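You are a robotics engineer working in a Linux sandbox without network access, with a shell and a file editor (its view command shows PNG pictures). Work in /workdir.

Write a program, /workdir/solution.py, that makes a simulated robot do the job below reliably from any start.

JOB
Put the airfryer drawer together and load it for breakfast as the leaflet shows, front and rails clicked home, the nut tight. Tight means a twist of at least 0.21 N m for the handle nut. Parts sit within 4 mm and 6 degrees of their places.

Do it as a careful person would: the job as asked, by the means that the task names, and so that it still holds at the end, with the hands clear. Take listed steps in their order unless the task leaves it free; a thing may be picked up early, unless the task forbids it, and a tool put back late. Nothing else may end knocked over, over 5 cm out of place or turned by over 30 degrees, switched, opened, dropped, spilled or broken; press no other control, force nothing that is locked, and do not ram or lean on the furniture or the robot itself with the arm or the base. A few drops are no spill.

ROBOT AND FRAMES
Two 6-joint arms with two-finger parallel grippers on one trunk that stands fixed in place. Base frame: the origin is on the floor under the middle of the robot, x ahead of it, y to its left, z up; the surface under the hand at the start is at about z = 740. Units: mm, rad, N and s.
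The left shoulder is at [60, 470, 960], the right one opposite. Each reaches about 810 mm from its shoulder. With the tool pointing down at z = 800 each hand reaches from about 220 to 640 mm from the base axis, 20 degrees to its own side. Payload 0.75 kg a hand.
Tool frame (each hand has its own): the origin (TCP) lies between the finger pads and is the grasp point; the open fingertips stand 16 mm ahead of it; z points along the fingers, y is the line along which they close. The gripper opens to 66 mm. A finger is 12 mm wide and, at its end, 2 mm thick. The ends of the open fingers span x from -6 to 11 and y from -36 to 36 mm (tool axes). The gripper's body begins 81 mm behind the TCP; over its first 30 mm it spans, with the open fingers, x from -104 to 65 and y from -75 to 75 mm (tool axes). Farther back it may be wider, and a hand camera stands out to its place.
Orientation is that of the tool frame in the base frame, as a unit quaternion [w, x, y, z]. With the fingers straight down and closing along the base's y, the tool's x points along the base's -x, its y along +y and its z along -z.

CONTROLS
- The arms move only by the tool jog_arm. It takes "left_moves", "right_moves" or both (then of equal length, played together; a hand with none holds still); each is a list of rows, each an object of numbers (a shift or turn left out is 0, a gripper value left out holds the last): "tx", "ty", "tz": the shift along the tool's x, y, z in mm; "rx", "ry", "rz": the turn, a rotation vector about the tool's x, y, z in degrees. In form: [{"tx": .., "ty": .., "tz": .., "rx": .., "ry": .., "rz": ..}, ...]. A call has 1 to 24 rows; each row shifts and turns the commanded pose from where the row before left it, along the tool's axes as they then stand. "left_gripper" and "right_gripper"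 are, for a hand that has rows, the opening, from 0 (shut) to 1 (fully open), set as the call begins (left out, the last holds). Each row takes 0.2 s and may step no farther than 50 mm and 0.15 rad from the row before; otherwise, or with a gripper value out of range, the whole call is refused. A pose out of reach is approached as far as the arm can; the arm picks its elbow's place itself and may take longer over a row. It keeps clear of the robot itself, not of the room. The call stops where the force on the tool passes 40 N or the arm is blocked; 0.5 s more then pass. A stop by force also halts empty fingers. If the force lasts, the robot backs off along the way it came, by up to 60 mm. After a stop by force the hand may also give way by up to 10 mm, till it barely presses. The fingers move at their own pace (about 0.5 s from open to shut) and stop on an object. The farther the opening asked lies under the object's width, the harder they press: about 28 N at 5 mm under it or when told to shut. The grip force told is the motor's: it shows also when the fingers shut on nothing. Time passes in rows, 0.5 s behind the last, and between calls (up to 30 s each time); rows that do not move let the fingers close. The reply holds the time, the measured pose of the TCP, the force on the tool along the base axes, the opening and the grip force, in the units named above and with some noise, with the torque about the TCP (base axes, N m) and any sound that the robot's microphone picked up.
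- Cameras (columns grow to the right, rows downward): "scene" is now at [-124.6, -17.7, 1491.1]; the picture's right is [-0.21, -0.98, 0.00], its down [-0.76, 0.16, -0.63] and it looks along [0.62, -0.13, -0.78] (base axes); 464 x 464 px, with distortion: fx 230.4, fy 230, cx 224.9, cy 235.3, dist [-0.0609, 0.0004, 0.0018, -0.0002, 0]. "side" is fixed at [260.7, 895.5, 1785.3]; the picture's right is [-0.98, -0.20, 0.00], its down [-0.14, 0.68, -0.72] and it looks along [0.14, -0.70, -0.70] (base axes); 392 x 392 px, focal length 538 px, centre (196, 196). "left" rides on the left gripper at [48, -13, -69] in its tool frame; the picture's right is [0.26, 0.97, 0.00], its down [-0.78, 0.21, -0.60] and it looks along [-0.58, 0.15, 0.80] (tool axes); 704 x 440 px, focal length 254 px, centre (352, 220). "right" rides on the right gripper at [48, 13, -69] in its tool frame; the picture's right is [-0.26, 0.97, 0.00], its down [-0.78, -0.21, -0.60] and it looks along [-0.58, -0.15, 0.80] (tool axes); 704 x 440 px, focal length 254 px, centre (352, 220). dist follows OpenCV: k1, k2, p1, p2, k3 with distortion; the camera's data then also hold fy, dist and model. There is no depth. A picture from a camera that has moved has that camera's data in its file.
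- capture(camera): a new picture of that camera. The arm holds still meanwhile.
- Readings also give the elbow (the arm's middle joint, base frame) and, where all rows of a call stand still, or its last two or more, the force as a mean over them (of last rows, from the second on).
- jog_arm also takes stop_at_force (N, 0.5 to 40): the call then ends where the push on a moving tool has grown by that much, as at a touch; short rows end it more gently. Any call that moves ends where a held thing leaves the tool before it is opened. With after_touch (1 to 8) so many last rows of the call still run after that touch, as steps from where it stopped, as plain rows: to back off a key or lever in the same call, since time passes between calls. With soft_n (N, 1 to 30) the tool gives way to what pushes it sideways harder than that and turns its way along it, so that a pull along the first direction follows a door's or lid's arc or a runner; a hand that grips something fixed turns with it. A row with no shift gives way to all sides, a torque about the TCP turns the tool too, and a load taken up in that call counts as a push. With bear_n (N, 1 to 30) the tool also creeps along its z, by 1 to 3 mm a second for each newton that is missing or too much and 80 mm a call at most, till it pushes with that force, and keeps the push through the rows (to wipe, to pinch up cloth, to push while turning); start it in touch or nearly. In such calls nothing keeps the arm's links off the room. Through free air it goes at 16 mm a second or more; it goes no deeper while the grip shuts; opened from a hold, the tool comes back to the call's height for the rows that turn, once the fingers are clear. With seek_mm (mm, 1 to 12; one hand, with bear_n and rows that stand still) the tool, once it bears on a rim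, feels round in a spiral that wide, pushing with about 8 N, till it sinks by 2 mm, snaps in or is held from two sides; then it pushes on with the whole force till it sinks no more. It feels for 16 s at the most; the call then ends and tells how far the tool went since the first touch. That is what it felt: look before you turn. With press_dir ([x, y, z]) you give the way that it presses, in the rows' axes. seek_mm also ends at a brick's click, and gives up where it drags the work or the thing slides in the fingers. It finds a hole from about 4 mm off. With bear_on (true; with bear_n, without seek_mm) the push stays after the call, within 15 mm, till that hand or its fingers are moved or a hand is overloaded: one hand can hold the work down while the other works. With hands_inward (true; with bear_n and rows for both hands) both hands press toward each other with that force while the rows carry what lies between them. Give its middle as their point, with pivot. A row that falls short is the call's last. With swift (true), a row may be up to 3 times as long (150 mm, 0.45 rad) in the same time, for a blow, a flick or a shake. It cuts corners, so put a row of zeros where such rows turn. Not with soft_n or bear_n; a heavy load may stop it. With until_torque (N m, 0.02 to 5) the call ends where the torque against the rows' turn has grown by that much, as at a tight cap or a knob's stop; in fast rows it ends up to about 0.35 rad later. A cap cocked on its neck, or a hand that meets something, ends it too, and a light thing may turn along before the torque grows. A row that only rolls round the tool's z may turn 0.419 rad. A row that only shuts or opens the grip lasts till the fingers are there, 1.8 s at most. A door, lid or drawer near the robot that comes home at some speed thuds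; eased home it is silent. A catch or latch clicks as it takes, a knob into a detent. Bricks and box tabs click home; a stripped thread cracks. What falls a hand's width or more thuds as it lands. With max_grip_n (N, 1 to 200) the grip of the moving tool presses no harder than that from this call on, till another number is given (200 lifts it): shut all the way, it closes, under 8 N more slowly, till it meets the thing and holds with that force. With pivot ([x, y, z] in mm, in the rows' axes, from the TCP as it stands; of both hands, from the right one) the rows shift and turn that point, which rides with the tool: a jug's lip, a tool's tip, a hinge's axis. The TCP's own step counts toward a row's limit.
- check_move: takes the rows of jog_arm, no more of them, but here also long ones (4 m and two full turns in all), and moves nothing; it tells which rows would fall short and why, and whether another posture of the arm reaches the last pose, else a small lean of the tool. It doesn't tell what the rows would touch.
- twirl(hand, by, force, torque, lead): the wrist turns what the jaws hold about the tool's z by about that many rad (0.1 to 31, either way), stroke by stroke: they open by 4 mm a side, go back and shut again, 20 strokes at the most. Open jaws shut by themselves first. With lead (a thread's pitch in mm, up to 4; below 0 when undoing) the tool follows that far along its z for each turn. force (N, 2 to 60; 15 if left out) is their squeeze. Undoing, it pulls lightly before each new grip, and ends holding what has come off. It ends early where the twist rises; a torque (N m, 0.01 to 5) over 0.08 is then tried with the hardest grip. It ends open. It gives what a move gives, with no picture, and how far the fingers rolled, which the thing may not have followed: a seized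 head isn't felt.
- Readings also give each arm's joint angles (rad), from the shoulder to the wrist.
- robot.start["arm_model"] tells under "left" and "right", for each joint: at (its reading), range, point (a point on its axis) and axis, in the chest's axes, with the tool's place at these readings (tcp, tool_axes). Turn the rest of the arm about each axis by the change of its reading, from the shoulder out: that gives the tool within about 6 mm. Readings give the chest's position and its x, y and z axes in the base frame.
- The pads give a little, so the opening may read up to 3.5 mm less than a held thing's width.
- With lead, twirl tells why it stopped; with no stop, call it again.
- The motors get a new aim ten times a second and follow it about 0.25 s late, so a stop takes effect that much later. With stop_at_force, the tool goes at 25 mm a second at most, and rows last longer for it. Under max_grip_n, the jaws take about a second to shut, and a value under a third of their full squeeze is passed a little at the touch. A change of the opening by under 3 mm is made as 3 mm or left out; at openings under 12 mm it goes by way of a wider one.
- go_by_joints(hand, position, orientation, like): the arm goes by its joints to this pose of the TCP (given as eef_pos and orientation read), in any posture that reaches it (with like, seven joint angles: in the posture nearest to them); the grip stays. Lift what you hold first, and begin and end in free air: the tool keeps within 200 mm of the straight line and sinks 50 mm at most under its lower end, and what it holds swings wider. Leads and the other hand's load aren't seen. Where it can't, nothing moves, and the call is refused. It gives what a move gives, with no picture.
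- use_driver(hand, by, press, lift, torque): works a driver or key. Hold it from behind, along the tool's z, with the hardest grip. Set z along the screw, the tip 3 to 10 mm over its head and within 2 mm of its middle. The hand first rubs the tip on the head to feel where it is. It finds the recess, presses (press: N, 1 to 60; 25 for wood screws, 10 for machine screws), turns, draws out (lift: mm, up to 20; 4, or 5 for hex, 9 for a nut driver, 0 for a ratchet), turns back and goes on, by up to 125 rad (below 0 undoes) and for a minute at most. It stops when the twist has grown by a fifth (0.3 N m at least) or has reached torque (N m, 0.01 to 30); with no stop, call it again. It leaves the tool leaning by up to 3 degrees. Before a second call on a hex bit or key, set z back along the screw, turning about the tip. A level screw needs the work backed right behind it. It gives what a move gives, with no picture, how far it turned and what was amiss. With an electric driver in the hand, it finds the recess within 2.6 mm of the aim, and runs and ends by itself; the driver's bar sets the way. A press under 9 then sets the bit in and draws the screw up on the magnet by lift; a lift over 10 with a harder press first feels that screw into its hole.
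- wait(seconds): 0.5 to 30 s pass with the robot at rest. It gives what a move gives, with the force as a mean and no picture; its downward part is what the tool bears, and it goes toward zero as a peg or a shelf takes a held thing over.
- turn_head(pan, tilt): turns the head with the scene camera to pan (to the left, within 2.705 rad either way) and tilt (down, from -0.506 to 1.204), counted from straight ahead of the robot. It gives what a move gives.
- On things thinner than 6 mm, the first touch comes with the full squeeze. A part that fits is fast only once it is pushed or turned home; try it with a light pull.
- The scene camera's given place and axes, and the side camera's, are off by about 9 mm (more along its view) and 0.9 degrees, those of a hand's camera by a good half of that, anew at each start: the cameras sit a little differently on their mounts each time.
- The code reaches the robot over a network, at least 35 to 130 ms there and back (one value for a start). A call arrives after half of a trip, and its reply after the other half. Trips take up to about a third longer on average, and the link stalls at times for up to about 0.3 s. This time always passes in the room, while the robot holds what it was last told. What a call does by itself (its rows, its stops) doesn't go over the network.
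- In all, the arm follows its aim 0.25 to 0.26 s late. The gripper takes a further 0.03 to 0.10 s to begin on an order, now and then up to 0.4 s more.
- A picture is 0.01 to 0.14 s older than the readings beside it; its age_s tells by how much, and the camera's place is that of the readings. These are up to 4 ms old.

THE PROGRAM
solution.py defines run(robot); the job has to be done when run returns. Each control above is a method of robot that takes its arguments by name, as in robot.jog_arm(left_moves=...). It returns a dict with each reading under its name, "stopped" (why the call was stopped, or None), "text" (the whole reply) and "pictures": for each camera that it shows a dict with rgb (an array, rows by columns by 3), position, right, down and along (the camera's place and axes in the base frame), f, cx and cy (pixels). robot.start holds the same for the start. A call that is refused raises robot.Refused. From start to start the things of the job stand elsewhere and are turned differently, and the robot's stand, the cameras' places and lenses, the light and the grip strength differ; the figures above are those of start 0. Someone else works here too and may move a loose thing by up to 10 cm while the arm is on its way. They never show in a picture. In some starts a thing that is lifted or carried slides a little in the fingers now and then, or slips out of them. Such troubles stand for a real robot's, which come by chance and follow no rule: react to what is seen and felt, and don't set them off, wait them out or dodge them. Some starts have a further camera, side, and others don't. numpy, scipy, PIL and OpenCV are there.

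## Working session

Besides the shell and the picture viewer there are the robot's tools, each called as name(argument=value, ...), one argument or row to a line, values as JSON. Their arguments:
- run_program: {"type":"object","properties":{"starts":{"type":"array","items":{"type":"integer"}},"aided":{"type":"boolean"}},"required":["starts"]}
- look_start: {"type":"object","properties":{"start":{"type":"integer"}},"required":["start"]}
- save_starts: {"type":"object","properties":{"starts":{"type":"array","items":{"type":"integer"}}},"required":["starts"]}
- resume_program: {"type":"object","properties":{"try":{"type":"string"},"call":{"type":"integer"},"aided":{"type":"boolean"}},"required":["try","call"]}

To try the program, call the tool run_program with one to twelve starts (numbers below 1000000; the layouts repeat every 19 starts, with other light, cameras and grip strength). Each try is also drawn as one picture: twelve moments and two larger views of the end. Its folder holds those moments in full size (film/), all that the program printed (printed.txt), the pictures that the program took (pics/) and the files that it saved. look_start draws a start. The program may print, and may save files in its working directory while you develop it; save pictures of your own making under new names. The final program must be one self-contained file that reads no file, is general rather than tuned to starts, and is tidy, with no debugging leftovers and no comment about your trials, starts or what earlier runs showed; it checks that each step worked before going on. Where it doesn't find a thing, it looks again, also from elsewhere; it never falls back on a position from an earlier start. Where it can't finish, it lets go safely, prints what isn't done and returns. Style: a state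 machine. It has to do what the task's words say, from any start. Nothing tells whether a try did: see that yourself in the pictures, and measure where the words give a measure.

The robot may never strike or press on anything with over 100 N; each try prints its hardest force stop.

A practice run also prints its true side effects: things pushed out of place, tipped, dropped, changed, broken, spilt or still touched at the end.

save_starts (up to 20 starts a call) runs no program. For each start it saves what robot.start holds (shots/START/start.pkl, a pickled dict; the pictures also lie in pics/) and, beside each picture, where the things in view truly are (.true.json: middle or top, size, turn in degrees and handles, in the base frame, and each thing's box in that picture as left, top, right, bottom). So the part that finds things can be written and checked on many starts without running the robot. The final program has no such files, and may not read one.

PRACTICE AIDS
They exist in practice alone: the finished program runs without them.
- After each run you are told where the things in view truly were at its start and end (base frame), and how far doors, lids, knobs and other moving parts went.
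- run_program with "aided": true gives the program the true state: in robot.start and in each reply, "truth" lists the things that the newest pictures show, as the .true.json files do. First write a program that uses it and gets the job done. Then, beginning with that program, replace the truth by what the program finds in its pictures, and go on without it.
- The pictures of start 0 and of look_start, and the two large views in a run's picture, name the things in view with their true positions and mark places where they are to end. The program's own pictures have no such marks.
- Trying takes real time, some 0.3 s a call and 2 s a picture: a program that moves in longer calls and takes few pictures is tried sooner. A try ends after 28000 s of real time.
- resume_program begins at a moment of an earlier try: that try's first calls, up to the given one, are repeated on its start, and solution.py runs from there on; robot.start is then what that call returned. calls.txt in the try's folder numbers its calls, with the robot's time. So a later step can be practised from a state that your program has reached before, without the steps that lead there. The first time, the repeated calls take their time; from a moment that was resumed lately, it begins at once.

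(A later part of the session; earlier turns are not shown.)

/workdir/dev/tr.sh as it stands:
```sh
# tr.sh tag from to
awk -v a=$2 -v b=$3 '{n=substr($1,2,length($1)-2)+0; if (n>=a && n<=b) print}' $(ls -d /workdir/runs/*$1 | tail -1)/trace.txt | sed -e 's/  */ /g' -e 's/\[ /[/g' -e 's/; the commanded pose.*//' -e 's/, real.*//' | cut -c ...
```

run_program(
  starts=[200,201,202,203,204,205,206,207,208,210,211,212],
  aided=true,
)

```text
start 200: the program ran to its end; ended at 504 s after 270 calls; force stops 0; side effects: none; picture: runs/028_start200/film.png
truly, at the start (base frame, mm): fryer pan middle [545.0, -69.0, 789.0], turned 60.0 degrees; drawer handle middle [265.0, -385.0, 754.0], turned 91.0 degrees; crisper plate middle [534.0, 286.0, 773.0], turned -49.0 degrees; teal egg mould middle [277.0, 139.0, 768.0], turned 36.0 degrees; orange egg mould middle [404.0, 125.0, 768.0], turned 133.0 degrees; orange egg mould middle [355.0, 255.0, 768.0], turned -90.0 degrees; teal egg mould middle [354.0, 377.0, 768.0], turned 105.0 degrees; sausage spit middle [436.0, -355.0, 763.0], turned -90.0 degrees; sausage spit middle [436.0, -395.0, 763.0], turned -90.0 degrees; sausage spit middle [436.0, -435.0, 763.0], turned -90.0 degrees; sausage spit middle [436.0, -475.0, 763.0], turned -90.0 degrees; drawer front middle [500.0, -254.0, 790.0], turned -90.0 degrees; handle nut middle [294.0, -215.0, 755.0], turned -100.0 degrees; notched rail middle [365.0, -50.0, 761.0], turned -90.0 degrees; notched rail middle [313.0, -50.0, 761.0], turned -90.0 degrees; white kitchen board middle [440.0, -70.0, 755.0], turned -90.0 degrees
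truly, at the end (base frame, mm): fryer pan middle [392.0, -13.0, 789.0], turned 170.0 degrees; drawer handle middle [265.0, -385.0, 754.0], turned 91.0 degrees; crisper plate middle [534.0, 286.0, 773.0], turned -49.0 degrees; teal egg mould middle [277.0, 139.0, 768.0], turned 36.0 degrees; orange egg mould middle [404.0, 125.0, 768.0], turned 133.0 degrees; orange egg mould middle [355.0, 255.0, 768.0], turned -90.0 degrees; teal egg mould middle [354.0, 377.0, 768.0], turned 105.0 degrees; sausage spit middle [436.0, -355.0, 763.0], turned -90.0 degrees; sausage spit middle [436.0, -395.0, 763.0], turned -90.0 degrees; sausage spit middle [436.0, -435.0, 763.0], turned -90.0 degrees; sausage spit middle [436.0, -475.0, 763.0], turned -90.0 degrees; drawer front middle [284.0, 6.0, 800.0], turned 170.0 degrees; handle nut middle [294.0, -215.0, 755.0], turned -100.0 degrees; notched rail middle [582.0, -383.0, 761.0], turned -97.0 degrees; notched rail middle [465.0, 167.0, 761.0], turned -31.0 degrees; white kitchen board middle [440.0, -70.0, 755.0], turned -90.0 degrees
[151] fetch: the front is no longer before the fingers
[214] fetch: the fingers did not get the handle
[215] recover: jog_arm was refused: row 1 steps farther than a row can; nothing moved
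[237] fetch: the fingers did not get the handle
[238] recover: jog_arm was refused: row 4 steps farther than a row can; nothing moved
[253] fetch: jog_arm was refused: row 6 steps farther than a row can; nothing moved
[265] fetch: jog_arm was refused: row 6 steps farther than a row can; nothing moved
JUDGE 14/14 seen, worst 460.0 handle[-98 388 -58]y-79t23 plate[ -76 -319   -4]y-39t0 mould[106 -94  -4]y0t0 mould[  69 -102   -4]y0t0 mould[ 139 -222   -4]y0t0
calls 266 clock 504 real 460 cpu 69 troubles 7

start 201: the program ran to its end; ended at 978 s after 491 calls; force stops 0; side effects: fry nut is still touched; picture: runs/028_start201/film.png
truly, at the start (base frame, mm): fryer pan middle [579.0, -33.0, 789.0], turned 72.0 degrees; drawer handle middle [410.0, -162.0, 757.0], turned -77.0 degrees; crisper plate middle [605.0, 207.0, 769.0], turned -7.0 degrees; teal egg mould middle [315.0, 184.0, 766.0], turned -6.0 degrees; orange egg mould middle [313.0, 411.0, 765.0], turned -103.0 degrees; orange egg mould middle [491.0, 523.0, 760.0], turned -116.0 degrees; teal egg mould middle [439.0, 396.0, 768.0], turned -94.0 degrees; sausage spit middle [486.0, -305.0, 763.0], turned -90.0 degrees; sausage spit middle [486.0, -345.0, 763.0], turned -90.0 degrees; sausage spit middle [486.0, -385.0, 763.0], turned -90.0 degrees; sausage spit middle [486.0, -425.0, 763.0], turned -90.0 degrees; drawer front middle [550.0, -204.0, 790.0], turned -90.0 degrees; handle nut middle [358.0, -180.0, 755.0], turned -90.0 degrees; notched rail middle [433.0, 11.0, 753.0], turned 97.0 degrees; notched rail middle [363.0, 0.0, 761.0], turned -90.0 degrees; white kitchen board middle [490.0, -20.0, 755.0], turned -90.0 degrees
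truly, at the end (base frame, mm): fryer pan middle [437.0, 3.0, 789.0], turned 165.0 degrees; drawer handle middle [286.0, 43.0, 810.0], turned 166.0 degrees; crisper plate middle [606.0, 207.0, 769.0], turned -7.0 degrees; teal egg mould middle [314.0, 185.0, 765.0], turned -6.0 degrees; orange egg mould middle [313.0, 412.0, 765.0], turned -102.0 degrees; orange egg mould middle [491.0, 523.0, 760.0], turned -116.0 degrees; teal egg mould middle [439.0, 396.0, 768.0], turned -94.0 degrees; sausage spit middle [486.0, -304.0, 763.0], turned -90.0 degrees; sausage spit middle [486.0, -344.0, 763.0], turned -90.0 degrees; sausage spit middle [486.0, -384.0, 763.0], turned -90.0 degrees; sausage spit middle [486.0, -424.0, 763.0], turned -90.0 degrees; drawer front middle [331.0, 31.0, 800.0], turned 165.0 degrees; handle nut middle [317.0, 38.0, 841.0], turned 178.0 degrees; notched rail middle [430.0, -246.0, 761.0], turned 0.0 degrees; notched rail middle [351.0, -393.0, 761.0], turned -87.0 degrees; white kitchen board middle [490.0, -20.0, 755.0], turned -90.0 degrees
[281] fit_in: the nut did not go home
[301] fit_in: the nut did not go home
[356] fit_in: the nut did not go home
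[380] fit_in: the nut did not go home
[419] fit_in: the nut did not go home
[446] fit_in: the nut did not go home
[490] fit_in: the nut did not go home
JUDGE 14/14 seen, worst 500.1 handle[-2  0 -2]y1t6 plate[ -99 -241   -8]y8t3 mould[ 132 -108   -6]y0t21 mould[ 282 -327   -6]y0t19 mould[ 139 -480  -12]y0t0
calls 491 clock 977 real 838 cpu 105 troubles 7

start 202: the program ran to its end; ended at 1554 s after 824 calls; force stops 0; side effects: fry cup2 is still touched; picture: runs/028_start202/film.png
truly, at the start (base frame, mm): fryer pan middle [541.0, 19.0, 789.0], turned -177.0 degrees; drawer handle middle [370.0, -171.0, 757.0], turned -91.0 degrees; crisper plate middle [554.0, 221.0, 769.0], turned -9.0 degrees; teal egg mould middle [328.0, 142.0, 768.0], turned 63.0 degrees; orange egg mould middle [301.0, 223.0, 768.0], turned -25.0 degrees; orange egg mould middle [495.0, 402.0, 768.0], turned 163.0 degrees; teal egg mould middle [356.0, 320.0, 768.0], turned 120.0 degrees; sausage spit middle [440.0, -297.0, 763.0], turned -91.0 degrees; sausage spit middle [439.0, -337.0, 763.0], turned -91.0 degrees; sausage spit middle [439.0, -377.0, 763.0], turned -91.0 degrees; sausage spit middle [438.0, -417.0, 763.0], turned -91.0 degrees; drawer front middle [504.0, -197.0, 790.0], turned -91.0 degrees; handle nut middle [313.0, -171.0, 755.0], turned -91.0 degrees; notched rail middle [371.0, 9.0, 761.0], turned -91.0 degrees; notched rail middle [319.0, 9.0, 761.0], turned -91.0 degrees; white kitchen board middle [446.0, -12.0, 755.0], turned -91.0 degrees
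truly, at the end (base frame, mm): fryer pan middle [395.0, 3.0, 789.0], turned 174.0 degrees; drawer handle middle [239.0, 19.0, 812.0], turned 170.0 degrees; crisper plate middle [410.0, -2.0, 777.0], turned -6.0 degrees; teal egg mould middle [451.0, -42.0, 772.0], turned 119.0 degrees; orange egg mould middle [361.0, -33.0, 772.0], turned 107.0 degrees; orange egg mould middle [458.0, 29.0, 772.0], turned 98.0 degrees; teal egg mould middle [368.0, 39.0, 772.0], turned 82.0 degrees; sausage spit middle [440.0, -297.0, 763.0], turned -91.0 degrees; sausage spit middle [439.0, -337.0, 763.0], turned -91.0 degrees; sausage spit middle [439.0, -377.0, 763.0], turned -91.0 degrees; sausage spit middle [439.0, -417.0, 763.0], turned -91.0 degrees; drawer front middle [286.0, 13.0, 800.0], turned 175.0 degrees; handle nut middle [274.0, 15.0, 829.0], turned -179.0 degrees; notched rail middle [418.0, 265.0, 761.0], turned -105.0 degrees; notched rail middle [589.0, -383.0, 761.0], turned -90.0 degrees; white kitchen board middle [447.0, -12.0, 755.0], turned -91.0 degrees
[574] fit_in: the teal mould did not go home
[626] fit_in: the teal mould does not come into line with its seat
[642] fit_in: the teal mould did not go home
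[685] fit_in: the teal mould does not come into line with its seat
[734] fit_in: the orange mould does not come into line with its seat
[749] fit_in: the orange mould does not come into line with its seat
[823] fit_in: the orange mould did not go home
JUDGE 14/14 seen, worst 423.6 plate[-4  3  0]y0t0 mould[-4  3  0]y0t0 mould[-3  3  0]y0t0 mould[-3  4  0]y0t1 mould[-3  3  0]y0t0
calls 824 clock 1553 real 1288 cpu 204 troubles 7

start 203: the program ran to its end; ended at 1906 s after 1037 calls; force stops 0; side effects: fry rail1 is still touched; picture: runs/028_start203/film.png
truly, at the start (base frame, mm): fryer pan middle [600.0, -137.0, 789.0], turned 168.0 degrees; drawer handle middle [415.0, -280.0, 757.0], turned -90.0 degrees; crisper plate middle [630.0, 116.0, 769.0], turned -106.0 degrees; teal egg mould middle [336.0, 220.0, 768.0], turned 70.0 degrees; orange egg mould middle [408.0, 70.0, 768.0], turned 82.0 degrees; orange egg mould middle [407.0, 349.0, 764.0], turned -180.0 degrees; teal egg mould middle [483.0, 289.0, 768.0], turned -96.0 degrees; sausage spit middle [486.0, -405.0, 763.0], turned -90.0 degrees; sausage spit middle [486.0, -445.0, 763.0], turned -90.0 degrees; sausage spit middle [486.0, -485.0, 763.0], turned -90.0 degrees; sausage spit middle [486.0, -525.0, 763.0], turned -90.0 degrees; drawer front middle [550.0, -304.0, 790.0], turned -90.0 degrees; handle nut middle [366.0, -261.0, 755.0], turned 171.0 degrees; notched rail middle [415.0, -100.0, 761.0], turned -90.0 degrees; notched rail middle [363.0, -100.0, 761.0], turned -90.0 degrees; white kitchen board middle [490.0, -120.0, 755.0], turned -90.0 degrees
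truly, at the end (base frame, mm): fryer pan middle [416.0, -46.0, 789.0], turned -29.0 degrees; drawer handle middle [553.0, -123.0, 812.0], turned -32.0 degrees; crisper plate middle [408.0, -43.0, 777.0], turned 151.0 degrees; teal egg mould middle [386.0, 11.0, 772.0], turned 57.0 degrees; orange egg mould middle [351.0, -53.0, 772.0], turned 74.0 degrees; orange egg mould middle [465.0, -34.0, 772.0], turned 93.0 degrees; teal egg mould middle [430.0, -96.0, 772.0], turned -34.0 degrees; sausage spit middle [487.0, -404.0, 763.0], turned -90.0 degrees; sausage spit middle [487.0, -444.0, 763.0], turned -90.0 degrees; sausage spit middle [487.0, -484.0, 763.0], turned -90.0 degrees; sausage spit middle [487.0, -524.0, 763.0], turned -90.0 degrees; drawer front middle [512.0, -99.0, 800.0], turned -29.0 degrees; handle nut middle [523.0, -105.0, 829.0], turned -104.0 degrees; notched rail middle [444.0, 28.0, 827.0], turned -29.0 degrees; notched rail middle [371.0, -111.0, 829.0], turned 151.0 degrees; white kitchen board middle [491.0, -119.0, 755.0], turned -90.0 degrees
[39] fetch: the orange mould is no longer before the fingers
[283] fit_in: the handle did not go home
[642] decide: there is no way to put the plate in
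[854] fit_in: the orange mould did not go home
[944] fit_in: the rail did not go home
[1012] fit_in: the rail did not go home
[1036] fit_in: the rail did not go home
JUDGE 14/14 seen, worst 456.8 plate[ 3 -1  0]y0t0 mould[ 3 -2  0]y0t0 mould[ 4 -2  0]y0t0 mould[ 3 -1  0]y0t0 spit[ 187 -274  -69]y-61t0
calls 1037 clock 1906 real 1430 cpu 209 troubles 7

start 204: the program ran to its end; ended at 739 s after 392 calls; force stops 7, the hardest at 49 N; side effects: fry board is still touched; fry handle is still touched; picture: runs/028_start204/film.png
truly, at the start (base frame, mm): fryer pan middle [629.0, -145.0, 789.0], turned -89.0 degrees; drawer handle middle [326.0, -423.0, 757.0], turned -52.0 degrees; crisper plate middle [551.0, 189.0, 773.0], turned 61.0 degrees; teal egg mould middle [338.0, 88.0, 768.0], turned 131.0 degrees; orange egg mould middle [335.0, 186.0, 768.0], turned -38.0 degrees; orange egg mould middle [532.0, 384.0, 760.0], turned 96.0 degrees; teal egg mould middle [405.0, 285.0, 768.0], turned -90.0 degrees; sausage spit middle [486.0, -405.0, 763.0], turned -90.0 degrees; sausage spit middle [486.0, -445.0, 763.0], turned -90.0 degrees; sausage spit middle [486.0, -485.0, 763.0], turned -90.0 degrees; sausage spit middle [486.0, -525.0, 763.0], turned -90.0 degrees; drawer front middle [550.0, -304.0, 790.0], turned -90.0 degrees; handle nut middle [358.0, -280.0, 755.0], turned -90.0 degrees; notched rail middle [415.0, -100.0, 761.0], turned -90.0 degrees; notched rail middle [363.0, -100.0, 761.0], turned -90.0 degrees; white kitchen board middle [490.0, -120.0, 755.0], turned -90.0 degrees
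truly, at the end (base frame, mm): fryer pan middle [448.0, -73.0, 789.0], turned -71.0 degrees; drawer handle middle [572.0, -280.0, 785.0], turned 11.0 degrees; crisper plate middle [551.0, 190.0, 773.0], turned 61.0 degrees; teal egg mould middle [338.0, 89.0, 768.0], turned 131.0 degrees; orange egg mould middle [335.0, 187.0, 768.0], turned -38.0 degrees; orange egg mould middle [532.0, 384.0, 760.0], turned 96.0 degrees; teal egg mould middle [405.0, 286.0, 768.0], turned -90.0 degrees; sausage spit middle [486.0, -404.0, 763.0], turned -90.0 degrees; sausage spit middle [486.0, -444.0, 763.0], turned -90.0 degrees; sausage spit middle [486.0, -484.0, 763.0], turned -90.0 degrees; sausage spit middle [486.0, -524.0, 763.0], turned -90.0 degrees; drawer front middle [484.0, -177.0, 800.0], turned -71.0 degrees; handle nut middle [358.0, -279.0, 755.0], turned -90.0 degrees; notched rail middle [434.0, 219.0, 761.0], turned 68.0 degrees; notched rail middle [634.0, -455.0, 761.0], turned -91.0 degrees; white kitchen board middle [490.0, -119.0, 755.0], turned -90.0 degrees
[223] fit_in: the front does not come into line with its seat
[288] fit_in: the handle did not go home
[308] fit_in: the handle did not go home
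[352] fit_in: the handle does not come into line with its seat
[368] fit_in: the handle does not come into line with its seat
[380] set_down: the right hand was stopped: stopped in row 5 (right hand): the force on the tool
[391] set_down: the right hand was stopped: stopped in row 5 (right hand): the force on the tool
JUDGE 14/14 seen, worst 439.1 handle[ 78  50 -27]y82t3 plate[-204  183   -4]y-48t0 mould[-132  -87   -4]y0t0 mould[-226   14   -4]y0t0 mould[-348  264  -12]y0t0
calls 392 clock 739 real 730 cpu 108 troubles 7

start 205: the program ran to its end; ended at 1300 s after 664 calls; force stops 0; side effects: none; picture: runs/028_start205/film.png
truly, at the start (base frame, mm): fryer pan middle [572.0, -29.0, 789.0], turned 77.0 degrees; drawer handle middle [305.0, -166.0, 749.0], turned 97.0 degrees; crisper plate middle [590.0, 236.0, 773.0], turned -151.0 degrees; teal egg mould middle [341.0, 111.0, 768.0], turned -32.0 degrees; orange egg mould middle [357.0, 200.0, 768.0], turned 21.0 degrees; orange egg mould middle [397.0, 288.0, 768.0], turned -88.0 degrees; teal egg mould middle [444.0, 409.0, 768.0], turned 59.0 degrees; sausage spit middle [495.0, -319.0, 763.0], turned -88.0 degrees; sausage spit middle [496.0, -359.0, 763.0], turned -88.0 degrees; sausage spit middle [498.0, -399.0, 763.0], turned -88.0 degrees; sausage spit middle [499.0, -439.0, 763.0], turned -88.0 degrees; drawer front middle [556.0, -217.0, 790.0], turned -88.0 degrees; handle nut middle [369.0, -216.0, 755.0], turned -102.0 degrees; notched rail middle [416.0, -17.0, 761.0], turned -88.0 degrees; notched rail middle [364.0, -18.0, 761.0], turned -88.0 degrees; white kitchen board middle [491.0, -35.0, 755.0], turned -88.0 degrees
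truly, at the end (base frame, mm): fryer pan middle [414.0, 90.0, 789.0], turned 121.0 degrees; drawer handle middle [333.0, 224.0, 812.0], turned 121.0 degrees; crisper plate middle [591.0, 237.0, 773.0], turned -151.0 degrees; teal egg mould middle [570.0, 386.0, 768.0], turned 11.0 degrees; orange egg mould middle [379.0, 221.0, 768.0], turned 18.0 degrees; orange egg mould middle [398.0, 289.0, 768.0], turned -88.0 degrees; teal egg mould middle [445.0, 410.0, 768.0], turned 59.0 degrees; sausage spit middle [495.0, -318.0, 763.0], turned -88.0 degrees; sausage spit middle [497.0, -358.0, 763.0], turned -88.0 degrees; sausage spit middle [498.0, -398.0, 763.0], turned -88.0 degrees; sausage spit middle [499.0, -438.0, 763.0], turned -88.0 degrees; drawer front middle [358.0, 184.0, 800.0], turned 121.0 degrees; handle nut middle [351.0, 194.0, 829.0], turned -35.0 degrees; notched rail middle [360.0, -374.0, 761.0], turned -87.0 degrees; notched rail middle [455.0, 342.0, 761.0], turned -6.0 degrees
[663] Not done: plate, teal mould, teal mould, orange mould, orange mould, rail, rail, spit, spi
JUDGE 14/14 seen, worst 476.1 plate[  46 -227   -4]y88t0 mould[ 140 -250   -4]y0t0 mould[ 97 -73  -4]y0t0 mould[ 145 -125   -4]y0t0 mould[ 225 -155   -4]y0t0
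calls 664 clock 1299 real 1048 cpu 115 troubles 0

start 206: the program ran to its end; ended at 602 s after 267 calls; force stops 1, the hardest at 40 N; side effects: none; picture: runs/028_start206/film.png
truly, at the start (base frame, mm): fryer pan middle [623.0, 130.0, 789.0], turned -88.0 degrees; drawer handle middle [344.0, -271.0, 757.0], turned -70.0 degrees; crisper plate middle [557.0, 341.0, 773.0], turned -89.0 degrees; teal egg mould middle [369.0, 229.0, 768.0], turned 3.0 degrees; orange egg mould middle [305.0, 411.0, 765.0], turned 9.0 degrees; orange egg mould middle [400.0, 403.0, 768.0], turned -89.0 degrees; teal egg mould middle [515.0, 483.0, 768.0], turned -18.0 degrees; sausage spit middle [494.0, -205.0, 763.0], turned -89.0 degrees; sausage spit middle [495.0, -245.0, 763.0], turned -89.0 degrees; sausage spit middle [495.0, -285.0, 763.0], turned -89.0 degrees; sausage spit middle [496.0, -325.0, 763.0], turned -89.0 degrees; drawer front middle [545.0, -58.0, 772.0], turned 14.0 degrees; handle nut middle [363.0, -83.0, 755.0], turned -89.0 degrees; notched rail middle [411.0, 43.0, 753.0], turned -102.0 degrees; notched rail middle [365.0, 97.0, 761.0], turned -89.0 degrees; white kitchen board middle [492.0, 80.0, 755.0], turned -89.0 degrees
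truly, at the end (base frame, mm): fryer pan middle [342.0, 14.0, 789.0], turned 155.0 degrees; drawer handle middle [344.0, -271.0, 757.0], turned -70.0 degrees; crisper plate middle [551.0, 360.0, 773.0], turned -179.0 degrees; teal egg mould middle [369.0, 228.0, 768.0], turned 3.0 degrees; orange egg mould middle [305.0, 411.0, 764.0], turned 9.0 degrees; orange egg mould middle [400.0, 403.0, 768.0], turned -89.0 degrees; teal egg mould middle [515.0, 483.0, 768.0], turned -18.0 degrees; sausage spit middle [494.0, -205.0, 763.0], turned -89.0 degrees; sausage spit middle [495.0, -245.0, 763.0], turned -89.0 degrees; sausage spit middle [495.0, -285.0, 763.0], turned -89.0 degrees; sausage spit middle [496.0, -325.0, 763.0], turned -89.0 degrees; drawer front middle [545.0, -58.0, 772.0], turned 171.0 degrees; handle nut middle [465.0, -130.0, 755.0], turned -97.0 degrees; notched rail middle [576.0, -155.0, 761.0], turned 151.0 degrees; notched rail middle [390.0, 323.0, 761.0], turned 48.0 degrees
[113] fetch: the rail is no longer before the fingers
[256] decide: there is no way to put the front in
[258] decide: there is no way to put the front in
[260] decide: there is no way to put the front in
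[262] decide: there is no way to put the front in
[264] decide: there is no way to put the front in
[266] decide: there is no way to put the front in
JUDGE 14/14 seen, worst 462.3 handle[-281  257  -55]y135t0 plate[ -32 -402   -4]y26t0 mould[  32 -169   -4]y0t0 mould[ 258 -308   -8]y0t16 mould[ 168 -341   -4]y0t0
calls 267 clock 601 real 529 cpu 87 troubles 7

start 207: the program ran to its end; ended at 649 s after 398 calls; force stops 0; side effects: fry front is still touched; picture: runs/028_start207/film.png
truly, at the start (base frame, mm): fryer pan middle [596.0, -104.0, 789.0], turned 0.0 degrees; drawer handle middle [309.0, -408.0, 754.0], turned 78.0 degrees; crisper plate middle [624.0, 154.0, 769.0], turned -97.0 degrees; teal egg mould middle [431.0, 60.0, 768.0], turned 56.0 degrees; orange egg mould middle [343.0, 130.0, 768.0], turned -17.0 degrees; orange egg mould middle [405.0, 205.0, 768.0], turned -90.0 degrees; teal egg mould middle [449.0, 297.0, 768.0], turned 129.0 degrees; sausage spit middle [486.0, -404.0, 763.0], turned -90.0 degrees; sausage spit middle [486.0, -444.0, 763.0], turned -90.0 degrees; sausage spit middle [486.0, -484.0, 763.0], turned -90.0 degrees; sausage spit middle [486.0, -524.0, 763.0], turned -90.0 degrees; drawer front middle [550.0, -304.0, 790.0], turned -90.0 degrees; handle nut middle [358.0, -280.0, 755.0], turned -90.0 degrees; notched rail middle [415.0, -100.0, 761.0], turned -90.0 degrees; notched rail middle [363.0, -100.0, 761.0], turned -90.0 degrees; white kitchen board middle [490.0, -120.0, 755.0], turned -90.0 degrees
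truly, at the end (base frame, mm): fryer pan middle [430.0, -5.0, 789.0], turned -76.0 degrees; drawer handle middle [309.0, -408.0, 754.0], turned 78.0 degrees; crisper plate middle [625.0, 154.0, 769.0], turned -97.0 degrees; teal egg mould middle [360.0, 297.0, 768.0], turned 132.0 degrees; orange egg mould middle [343.0, 130.0, 768.0], turned -17.0 degrees; orange egg mould middle [405.0, 205.0, 768.0], turned -90.0 degrees; teal egg mould middle [449.0, 297.0, 768.0], turned 129.0 degrees; sausage spit middle [486.0, -404.0, 763.0], turned -90.0 degrees; sausage spit middle [486.0, -444.0, 763.0], turned -90.0 degrees; sausage spit middle [486.0, -484.0, 763.0], turned -90.0 degrees; sausage spit middle [486.0, -524.0, 763.0], turned -90.0 degrees; drawer front middle [458.0, -111.0, 827.0], turned -75.0 degrees; handle nut middle [358.0, -280.0, 755.0], turned -90.0 degrees; notched rail middle [509.0, 260.0, 761.0], turned -117.0 degrees; notched rail middle [374.0, -247.0, 753.0], turned -61.0 degrees; white kitchen board middle [490.0, -120.0, 755.0], turned -90.0 degrees
[104] set_down: the rail has left the fingers
[218] fit_in: the front does not come into line with its seat
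[242] fit_in: the front does not come into line with its seat
[296] fit_in: the front does not come into line with its seat
[319] fit_in: the front does not come into line with its seat
[374] fit_in: the front does not come into line with its seat
[397] fit_in: the front does not come into line with its seat
JUDGE 14/14 seen, worst 478.4 handle[ 203 -215  -58]y154t12 plate[-96 228  -8]y-21t4 mould[-253  -31   -4]y0t0 mould[-96 -16  -4]y0t0 mould[-153   63   -4]y0t0
calls 398 clock 648 real 588 cpu 81 troubles 7

start 208: the program ran to its end; ended at 2074 s after 1102 calls; force stops 0; side effects: none; picture: runs/028_start208/film.png
truly, at the start (base frame, mm): fryer pan middle [530.0, 47.0, 789.0], turned -175.0 degrees; drawer handle middle [379.0, -145.0, 757.0], turned 75.0 degrees; crisper plate middle [532.0, 285.0, 773.0], turned 74.0 degrees; teal egg mould middle [322.0, 217.0, 768.0], turned -106.0 degrees; orange egg mould middle [278.0, 443.0, 768.0], turned -2.0 degrees; orange egg mould middle [429.0, 483.0, 765.0], turned -144.0 degrees; teal egg mould middle [349.0, 426.0, 768.0], turned -89.0 degrees; sausage spit middle [440.0, -263.0, 763.0], turned -89.0 degrees; sausage spit middle [441.0, -303.0, 763.0], turned -89.0 degrees; sausage spit middle [441.0, -343.0, 763.0], turned -89.0 degrees; sausage spit middle [442.0, -383.0, 763.0], turned -89.0 degrees; drawer front middle [503.0, -161.0, 790.0], turned -89.0 degrees; handle nut middle [310.0, -140.0, 755.0], turned -89.0 degrees; notched rail middle [365.0, 41.0, 761.0], turned -89.0 degrees; notched rail middle [313.0, 40.0, 761.0], turned -89.0 degrees; white kitchen board middle [440.0, 22.0, 755.0], turned -89.0 degrees
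truly, at the end (base frame, mm): fryer pan middle [380.0, 29.0, 789.0], turned 173.0 degrees; drawer handle middle [225.0, 46.0, 812.0], turned 175.0 degrees; crisper plate middle [392.0, 27.0, 777.0], turned -8.0 degrees; teal egg mould middle [432.0, -14.0, 772.0], turned -52.0 degrees; orange egg mould middle [441.0, 57.0, 772.0], turned -127.0 degrees; orange egg mould middle [342.0, -2.0, 772.0], turned -151.0 degrees; teal egg mould middle [352.0, 69.0, 772.0], turned -131.0 degrees; sausage spit middle [412.0, 28.0, 832.0], turned 173.0 degrees; sausage spit middle [332.0, 38.0, 832.0], turned 173.0 degrees; sausage spit middle [372.0, 35.0, 832.0], turned 172.0 degrees; sausage spit middle [451.0, 24.0, 832.0], turned 173.0 degrees; drawer front middle [271.0, 43.0, 800.0], turned 173.0 degrees; handle nut middle [260.0, 44.0, 828.0], turned 26.0 degrees; notched rail middle [381.0, -51.0, 827.0], turned 173.0 degrees; notched rail middle [402.0, 105.0, 827.0], turned -7.0 degrees
[230] fetch: the fingers did not get the nut
[259] fit_in: the nut did not go home
[277] fit_in: the nut did not go home
[859] fit_in: the rail did not go home
[1101] The drawer is put together and loaded.
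JUDGE 14/14 seen, worst 3.2 handle[-2  2  0]y2t0
calls 1102 clock 2074 real 1598 cpu 213 troubles 4

start 210: the program ran to its end; ended at 1724 s after 949 calls; force stops 0; side effects: none; picture: runs/028_start210/film.png
truly, at the start (base frame, mm): fryer pan middle [545.0, -61.0, 789.0], turned -90.0 degrees; drawer handle middle [415.0, -230.0, 757.0], turned -90.0 degrees; crisper plate middle [559.0, 236.0, 773.0], turned 88.0 degrees; teal egg mould middle [330.0, 223.0, 768.0], turned 18.0 degrees; orange egg mould middle [330.0, 355.0, 768.0], turned 148.0 degrees; orange egg mould middle [406.0, 274.0, 768.0], turned -96.0 degrees; teal egg mould middle [504.0, 490.0, 760.0], turned 124.0 degrees; sausage spit middle [486.0, -355.0, 763.0], turned -90.0 degrees; sausage spit middle [486.0, -395.0, 763.0], turned -90.0 degrees; sausage spit middle [486.0, -435.0, 763.0], turned -90.0 degrees; sausage spit middle [486.0, -475.0, 763.0], turned -90.0 degrees; drawer front middle [550.0, -254.0, 790.0], turned -90.0 degrees; handle nut middle [371.0, -212.0, 755.0], turned -100.0 degrees; notched rail middle [415.0, -50.0, 761.0], turned -90.0 degrees; notched rail middle [363.0, -50.0, 761.0], turned -90.0 degrees; white kitchen board middle [490.0, -70.0, 755.0], turned -90.0 degrees
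truly, at the end (base frame, mm): fryer pan middle [418.0, 5.0, 789.0], turned -180.0 degrees; drawer handle middle [262.0, 5.0, 812.0], turned 178.0 degrees; crisper plate middle [433.0, 2.0, 777.0], turned 1.0 degrees; teal egg mould middle [478.0, -33.0, 772.0], turned 90.0 degrees; orange egg mould middle [388.0, -34.0, 772.0], turned -150.0 degrees; orange egg mould middle [478.0, 39.0, 772.0], turned -167.0 degrees; teal egg mould middle [387.0, 38.0, 772.0], turned 33.0 degrees; sausage spit middle [486.0, -354.0, 763.0], turned -90.0 degrees; sausage spit middle [490.0, 13.0, 832.0], turned -180.0 degrees; sausage spit middle [486.0, -434.0, 763.0], turned -90.0 degrees; sausage spit middle [486.0, -474.0, 763.0], turned -90.0 degrees; drawer front middle [309.0, 4.0, 800.0], turned -180.0 degrees; handle nut middle [297.0, 4.0, 829.0], turned 124.0 degrees; notched rail middle [430.0, -74.0, 827.0], turned -180.0 degrees; notched rail middle [429.0, 83.0, 827.0], turned 0.0 degrees; white kitchen board middle [490.0, -70.0, 755.0], turned -90.0 degrees
[166] fit_in: the front did not go home
[204] fetch: the handle is no longer before the fingers
[667] fit_in: the teal mould did not go home
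[680] check: the teal mould does not sit in its place
[802] fit_in: the orange mould does not come into line with its seat
[883] fit_in: the rail did not go home
[948] check: the spit does not sit in its place
JUDGE 14/14 seen, worst 488.4 plate[-4  3  0]y1t0 mould[-4  2  0]y0t0 mould[-4  3  0]y0t0 mould[-4  2  0]y0t0 mould[-2  3  0]y0t0
calls 949 clock 1723 real 1305 cpu 160 troubles 7

start 211: the program ran to its end; ended at 1663 s after 899 calls; force stops 0; side effects: fry rail1 is still touched; picture: runs/028_start211/film.png
truly, at the start (base frame, mm): fryer pan middle [588.0, -123.0, 789.0], turned 131.0 degrees; drawer handle middle [417.0, -290.0, 757.0], turned -88.0 degrees; crisper plate middle [599.0, 176.0, 769.0], turned 176.0 degrees; teal egg mould middle [322.0, 49.0, 768.0], turned -21.0 degrees; orange egg mould middle [321.0, 221.0, 768.0], turned -70.0 degrees; orange egg mould middle [475.0, 300.0, 768.0], turned -176.0 degrees; teal egg mould middle [478.0, 380.0, 760.0], turned 146.0 degrees; sausage spit middle [491.0, -413.0, 763.0], turned -88.0 degrees; sausage spit middle [493.0, -453.0, 763.0], turned -88.0 degrees; sausage spit middle [494.0, -492.0, 763.0], turned -88.0 degrees; sausage spit middle [495.0, -532.0, 763.0], turned -88.0 degrees; drawer front middle [552.0, -310.0, 790.0], turned -88.0 degrees; handle nut middle [343.0, -303.0, 755.0], turned 43.0 degrees; notched rail middle [411.0, -110.0, 761.0], turned -88.0 degrees; notched rail middle [359.0, -112.0, 761.0], turned -88.0 degrees; white kitchen board middle [486.0, -128.0, 755.0], turned -88.0 degrees
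truly, at the end (base frame, mm): fryer pan middle [421.0, -19.0, 789.0], turned 174.0 degrees; drawer handle middle [266.0, 0.0, 812.0], turned 170.0 degrees; crisper plate middle [435.0, -21.0, 777.0], turned 173.0 degrees; teal egg mould middle [395.0, 20.0, 772.0], turned -44.0 degrees; orange egg mould middle [484.0, 10.0, 772.0], turned -150.0 degrees; orange egg mould middle [386.0, -52.0, 772.0], turned -138.0 degrees; teal egg mould middle [475.0, -62.0, 772.0], turned -131.0 degrees; sausage spit middle [492.0, -413.0, 763.0], turned -88.0 degrees; sausage spit middle [493.0, -453.0, 763.0], turned -88.0 degrees; sausage spit middle [494.0, -493.0, 763.0], turned -88.0 degrees; sausage spit middle [495.0, -533.0, 763.0], turned -88.0 degrees; drawer front middle [312.0, -7.0, 800.0], turned 174.0 degrees; handle nut middle [300.0, -5.0, 829.0], turned -25.0 degrees; notched rail middle [388.0, 180.0, 761.0], turned 49.0 degrees; notched rail middle [421.0, -98.0, 830.0], turned -6.0 degrees; white kitchen board middle [487.0, -128.0, 755.0], turned -88.0 degrees
[234] fit_in: the handle does not come into line with its seat
[290] fit_in: the nut did not go home
[308] fit_in: the nut did not go home
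[663] fit_in: the left hand was stopped on its way: stopped in row 5 (left hand): the held thing
[664] recover: the plate has left the fingers
[839] fit_in: the orange mould does not come into line with its seat
[898] fit_in: the rail did not go home
JUDGE 14/14 seen, worst 515.6 handle[-2 -3  0]y-4t0 mould[-4  0  0]y0t0 mould[-3  1  0]y0t0 spit[-40 389 -69]y98t0 spit[-45 429 -69]y98t0
calls 899 clock 1662 real 1295 cpu 162 troubles 7

start 212: the program ran to its end; ended at 1548 s after 871 calls; force stops 0; side effects: fry cup1 is still touched; picture: runs/028_start212/film.png
truly, at the start (base frame, mm): fryer pan middle [623.0, -133.0, 789.0], turned 96.0 degrees; drawer handle middle [315.0, -375.0, 755.0], turned 106.0 degrees; crisper plate middle [589.0, 145.0, 773.0], turned 146.0 degrees; teal egg mould middle [360.0, 281.0, 768.0], turned 158.0 degrees; orange egg mould middle [327.0, 155.0, 768.0], turned 35.0 degrees; orange egg mould middle [409.0, 185.0, 768.0], turned 164.0 degrees; teal egg mould middle [482.0, 335.0, 768.0], turned -140.0 degrees; sausage spit middle [486.0, -398.0, 763.0], turned -90.0 degrees; sausage spit middle [486.0, -438.0, 763.0], turned -90.0 degrees; sausage spit middle [486.0, -478.0, 763.0], turned -90.0 degrees; sausage spit middle [486.0, -518.0, 763.0], turned -90.0 degrees; drawer front middle [550.0, -297.0, 790.0], turned -90.0 degrees; handle nut middle [357.0, -273.0, 755.0], turned -90.0 degrees; notched rail middle [414.0, -93.0, 761.0], turned -90.0 degrees; notched rail middle [355.0, -78.0, 753.0], turned -100.0 degrees; white kitchen board middle [489.0, -113.0, 755.0], turned -90.0 degrees
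truly, at the end (base frame, mm): fryer pan middle [430.0, -27.0, 789.0], turned -77.0 degrees; drawer handle middle [465.0, -179.0, 812.0], turned -80.0 degrees; crisper plate middle [428.0, -16.0, 777.0], turned 103.0 degrees; teal egg mould middle [454.0, 36.0, 772.0], turned 80.0 degrees; orange egg mould middle [474.0, -51.0, 774.0], turned -59.0 degrees; orange egg mould middle [409.0, 185.0, 768.0], turned 164.0 degrees; teal egg mould middle [403.0, -68.0, 772.0], turned -170.0 degrees; sausage spit middle [486.0, -397.0, 763.0], turned -90.0 degrees; sausage spit middle [486.0, -437.0, 763.0], turned -90.0 degrees; sausage spit middle [486.0, -477.0, 763.0], turned -90.0 degrees; sausage spit middle [486.0, -517.0, 763.0], turned -90.0 degrees; drawer front middle [455.0, -134.0, 800.0], turned -77.0 degrees; handle nut middle [458.0, -146.0, 829.0], turned -33.0 degrees; notched rail middle [515.0, 276.0, 761.0], turned 48.0 degrees; notched rail middle [388.0, -209.0, 761.0], turned -49.0 degrees; white kitchen board middle [490.0, -113.0, 755.0], turned -90.0 degrees
[665] fit_in: the teal mould did not go home
[682] fit_in: the teal mould did not go home
[745] check: the orange mould does not sit in its place
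[777] fit_in: the orange mould did not go home
[821] fit_in: the orange mould did not go home
[831] fit_in: the orange mould did not go home
[870] fit_in: the orange mould did not go home
JUDGE 14/14 seen, worst 449.8 mould[0 1 2]y0t0 mould[-155   63   -4]y0t0 spit[325 -24 -69]y-13t0 spit[364 -33 -69]y-13t0 spit[403 -42 -69]y-13t0
calls 871 clock 1547 real 1213 cpu 145 troubles 7
```

```bash
cd /workdir; sh dev/tr.sh 028_start212 625 745 175 | sed -e 's/look //' | cut -c1-170
```

```text
[629] closed 3.2 [0.2 0. 0.3] rot[0. 0.2 0. ]
[631] l mould:0.74/52 mould:0.67/32 mould:0.71/28 grip [0.4 0.2 0.8] rot[0.9 0.1 -0.1] w3.2
[631] == fit_in teal mould (1161 s
[634] l pan:0.62/69 plate:0.82/70 mould:0.71/52 seat [-2.8 2.8 36. ] rot[-0.2 -0.5 0.4] grip [0.2 0.4 1.9] rot[1.2 0.4 0. ] w3.2
[634] vagueness 0.71
[638] l pan:0.62/63 plate:0.82/68 mould:0.69/53 seat [0.4 1.1 19.5] rot[-0.1 0.1 0.2] grip [0.2 0.6 2. ] rot[1.1 0.2 0.1] w3.2
[640] l pan:0.55/62 plate:0.80/44 mould:0.64/39 seat [-0.7 0.2 1.7] rot[0.2 0.2 0.5] grip [0.3 0.6 2.1] rot[1.3 0.2 0.6] w3.2
[642] == check (1180 s
[643] l pan:0.57/85 plate:0.82/88 mould:0.68/48 
[643] sits teal mould [-1.2 1. 1.2] rot[1. 1. 0.]
[643] == fetch teal mould cost 1.0 left tilt -20 at [-5.5 20.4 33. ] final (1180 s
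[646] l mould:0.66/55 mould:0.70/34 rail:0.74/79 
[648] l mould:0.69/63 mould:0.75/26 rail:0.75/64 
[654] closed 3.6 [-1. -0. -0.3] rot[-0. -0. 0.]
[656] l mould:0.72/65 mould:0.76/29 rail:0.78/37 grip [-0.7 -0.4 -0.1] rot[0.2 0.1 0.3] w3.6
[656] == fit_in teal mould (1201 s
[659] l pan:0.82/25 plate:0.76/107 mould:0.66/28 mould:0.75/62 seat [-1.5 -7.3 34.5] rot[-0.4 -0.2 -0.4] grip [-1. -0.3 0.8] rot[0.5 0.8 0.4] w3.6
[659] vagueness 0.45
[663] l plate:0.76/112 mould:0.66/30 mould:0.75/64 seat [-0.3 -0.3 19.6] rot[-0.4 0.3 0.2] grip [-1.2 -0.3 0.9] rot[0.5 0.7 0.7] w3.6
[665] l plate:0.77/114 mould:0.68/27 mould:0.76/52 seat [2. 0.1 13.9] rot[-3.3 -0.2 -0.8] grip [-1.1 -0.8 1.1] rot[-2.4 -0.8 1.4] w3.6
[665] !! fit_in: the teal mould did not go home
[665] == recover (1217 s
[666] l plate:0.77/112 mould:0.69/27 mould:0.75/53 seat [1.8 0. 13.5] rot[-3.6 -0. -0.9] grip [-0.9 -0.7 1. ] rot[-2.6 -1. 1.4] w3.6
[668] l pan:0.85/25 plate:0.77/111 mould:0.62/26 mould:0.77/62 seat [2. 0.8 33.5] rot[-1.4 0.3 -1.2] grip [-0.8 -0.4 0.7] rot[-0.5 -0.2 0.4] w3.6
[669] == think_again (1223 s
[669] == fit_in teal mould (1223 s
[671] l pan:0.85/26 plate:0.77/114 mould:0.78/64 seat [3.7 -1.2 34.1] rot[0.5 -0.5 0. ] grip [-0.9 -0.4 0.9] rot[0.1 -0.1 0.4] w3.6
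[671] vagueness 0.44
[675] l plate:0.76/114 mould:0.67/27 mould:0.78/64 seat [2.8 0.5 22.4] rot[0.2 -0.5 0.1] grip [-1.1 -0.3 0.9] rot[0.4 0. 0.7] w3.6
[678] l plate:0.76/111 mould:0.69/28 mould:0.78/64 seat [0.2 0.3 18.8] rot[-0.3 0.2 0.1] grip [-1.2 -0.4 0.9] rot[0.5 0. 1.2] w3.6
[680] l plate:0.77/113 mould:0.71/28 mould:0.77/64 seat [1.3 1.3 19.2] rot[0.1 -0.1 0.4] grip [-1.4 -0.3 1. ] rot[0.7 0.1 1.6] w3.6
[682] l plate:0.75/110 mould:0.70/27 mould:0.76/52 seat [1.3 0.4 11.4] rot[-0.1 -0.6 -0.1] grip [-1.6 -0.3 1.1] rot[0.7 0. 1.6] w3.6
[682] !! fit_in: the teal mould did not go home
[682] == recover (1236 s
[683] l plate:0.73/104 mould:0.68/25 mould:0.75/49 seat [-0.2 -0.5 1.4] rot[-1.3 0.1 -0.7] grip [-1.2 -0.5 0.9] rot[-0.3 -0.5 1.4] w3.6
[685] l plate:0.76/110 mould:0.68/27 mould:0.74/64 seat [0.7 0.5 27.1] rot[-0.6 0. -0.2] grip [-1.3 -0.4 0.9] rot[0.2 -0.1 1.6] w3.6
[686] == think_again (1243 s
[686] == set_down teal mould (1243 s
[689] l board:0.85/33 mould:0.73/64 grip [-1.3 -0.3 0.2] rot[1.1 -0.2 1.9] w3.6
[691] l board:0.85/32 mould:0.75/63 grip [-1.3 -0.2 0.2] rot[1.2 -0.2 1.9] w3.6
[695] l board:0.84/45 mould:0.68/63 rail:0.74/28 
[695] == fetch teal mould cost 0.9 left tilt -20 at [-5.5 20.4 33. ] final (1259 s
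[699] l board:0.84/45 mould:0.68/55 rail:0.72/50 
[701] l board:0.84/33 mould:0.71/63 rail:0.73/63 
[704] closed 3.2 [-0.9 -0. -0. ] rot[-0. 0. -0.]
[706] l board:0.84/31 mould:0.74/63 rail:0.68/48 grip [0.2 -0.5 0.6] rot[-0.9 -0.2 1. ] w3.2
[706] == fit_in teal mould (1275 s
[709] l pan:0.85/27 plate:0.73/107 mould:0.65/30 mould:0.76/56 seat [-0.5 -1.8 40.2] rot[0.9 -4.5 -0.7] grip [-0.4 -0.4 1.9] rot[-1. 4.3 0.1] w3.2
[709] vagueness 0.47
[713] l plate:0.76/111 mould:0.65/29 mould:0.76/61 seat [1. -0.5 20.2] rot[0.2 0. -0.5] grip [-0.5 -0.5 1.9] rot[-1.2 4.5 -0.1] w3.2
[715] l plate:0.77/105 mould:0.66/28 mould:0.76/46 seat [-0.5 -0.2 1.4] rot[-0.1 -0.2 -0.5] grip [-0.3 -0.6 2. ] rot[-1.3 4.6 -0.6] w3.2
[717] == check (1296 s
[718] l board:0.85/33 pan:0.81/38 plate:0.79/110 mould:0.56/53 mould:0.77/47 
[718] sits teal mould [0.2 -0.8 1.9] rot[-0.9 -0.8 0. ]
[718] == fetch orange mould cost 0.9 left tilt -30 at [-0. -21.1 33. ] final (1296 s
[722] l board:0.83/33 pan:0.61/34 plate:0.71/34 mould:0.75/30 mould:0.68/52 mould:0.78/28 rail:0.68/27 
[724] l board:0.83/31 mould:0.72/60 mould:0.80/29 
[731] closed 4.0 [0.1 -0. -0.5] rot[-0. 0.1 -0. ]
[733] l board:0.83/28 pan:0.48/30 mould:0.78/25 mould:0.70/52 grip [-0.4 0.5 -0.8] rot[1.7 1.9 0. ] w3.6
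[733] == fit_in orange mould (1322 s
[736] l pan:0.83/29 plate:0.77/79 mould:0.78/60 mould:0.77/52 seat [-3.9 1.9 33.4] rot[-1. 0.1 0.3] grip [-0.7 0.6 -0.1] rot[1.7 2.4 0.4] w3.6
[736] vagueness 0.51
[740] l plate:0.76/82 mould:0.78/65 mould:0.76/54 seat [0.2 -0.2 18.9] rot[-0.4 0.1 0.2] grip [-0.7 0.7 -0.1] rot[1.6 2.5 0.8] w3.6
[742] l plate:0.71/86 mould:0.58/25 mould:0.77/50 mould:0.72/39 seat [-0.4 0.4 3.2] rot[0.6 0.3 0.9] grip [-0.8 1. 0.1] rot[2. 2.3 1. ] w3.6
[744] == check (1343 s
[745] l pan:0.80/41 plate:0.78/83 mould:0.66/27 mould:0.80/50 mould:0.76/44 
[745] !! check: the orange mould does not sit in its place
[745] sits orange mould [-1.1 -0.6 2.9] rot[0.3 -1.3 -0. ]
[745] == recover (1343 s
```

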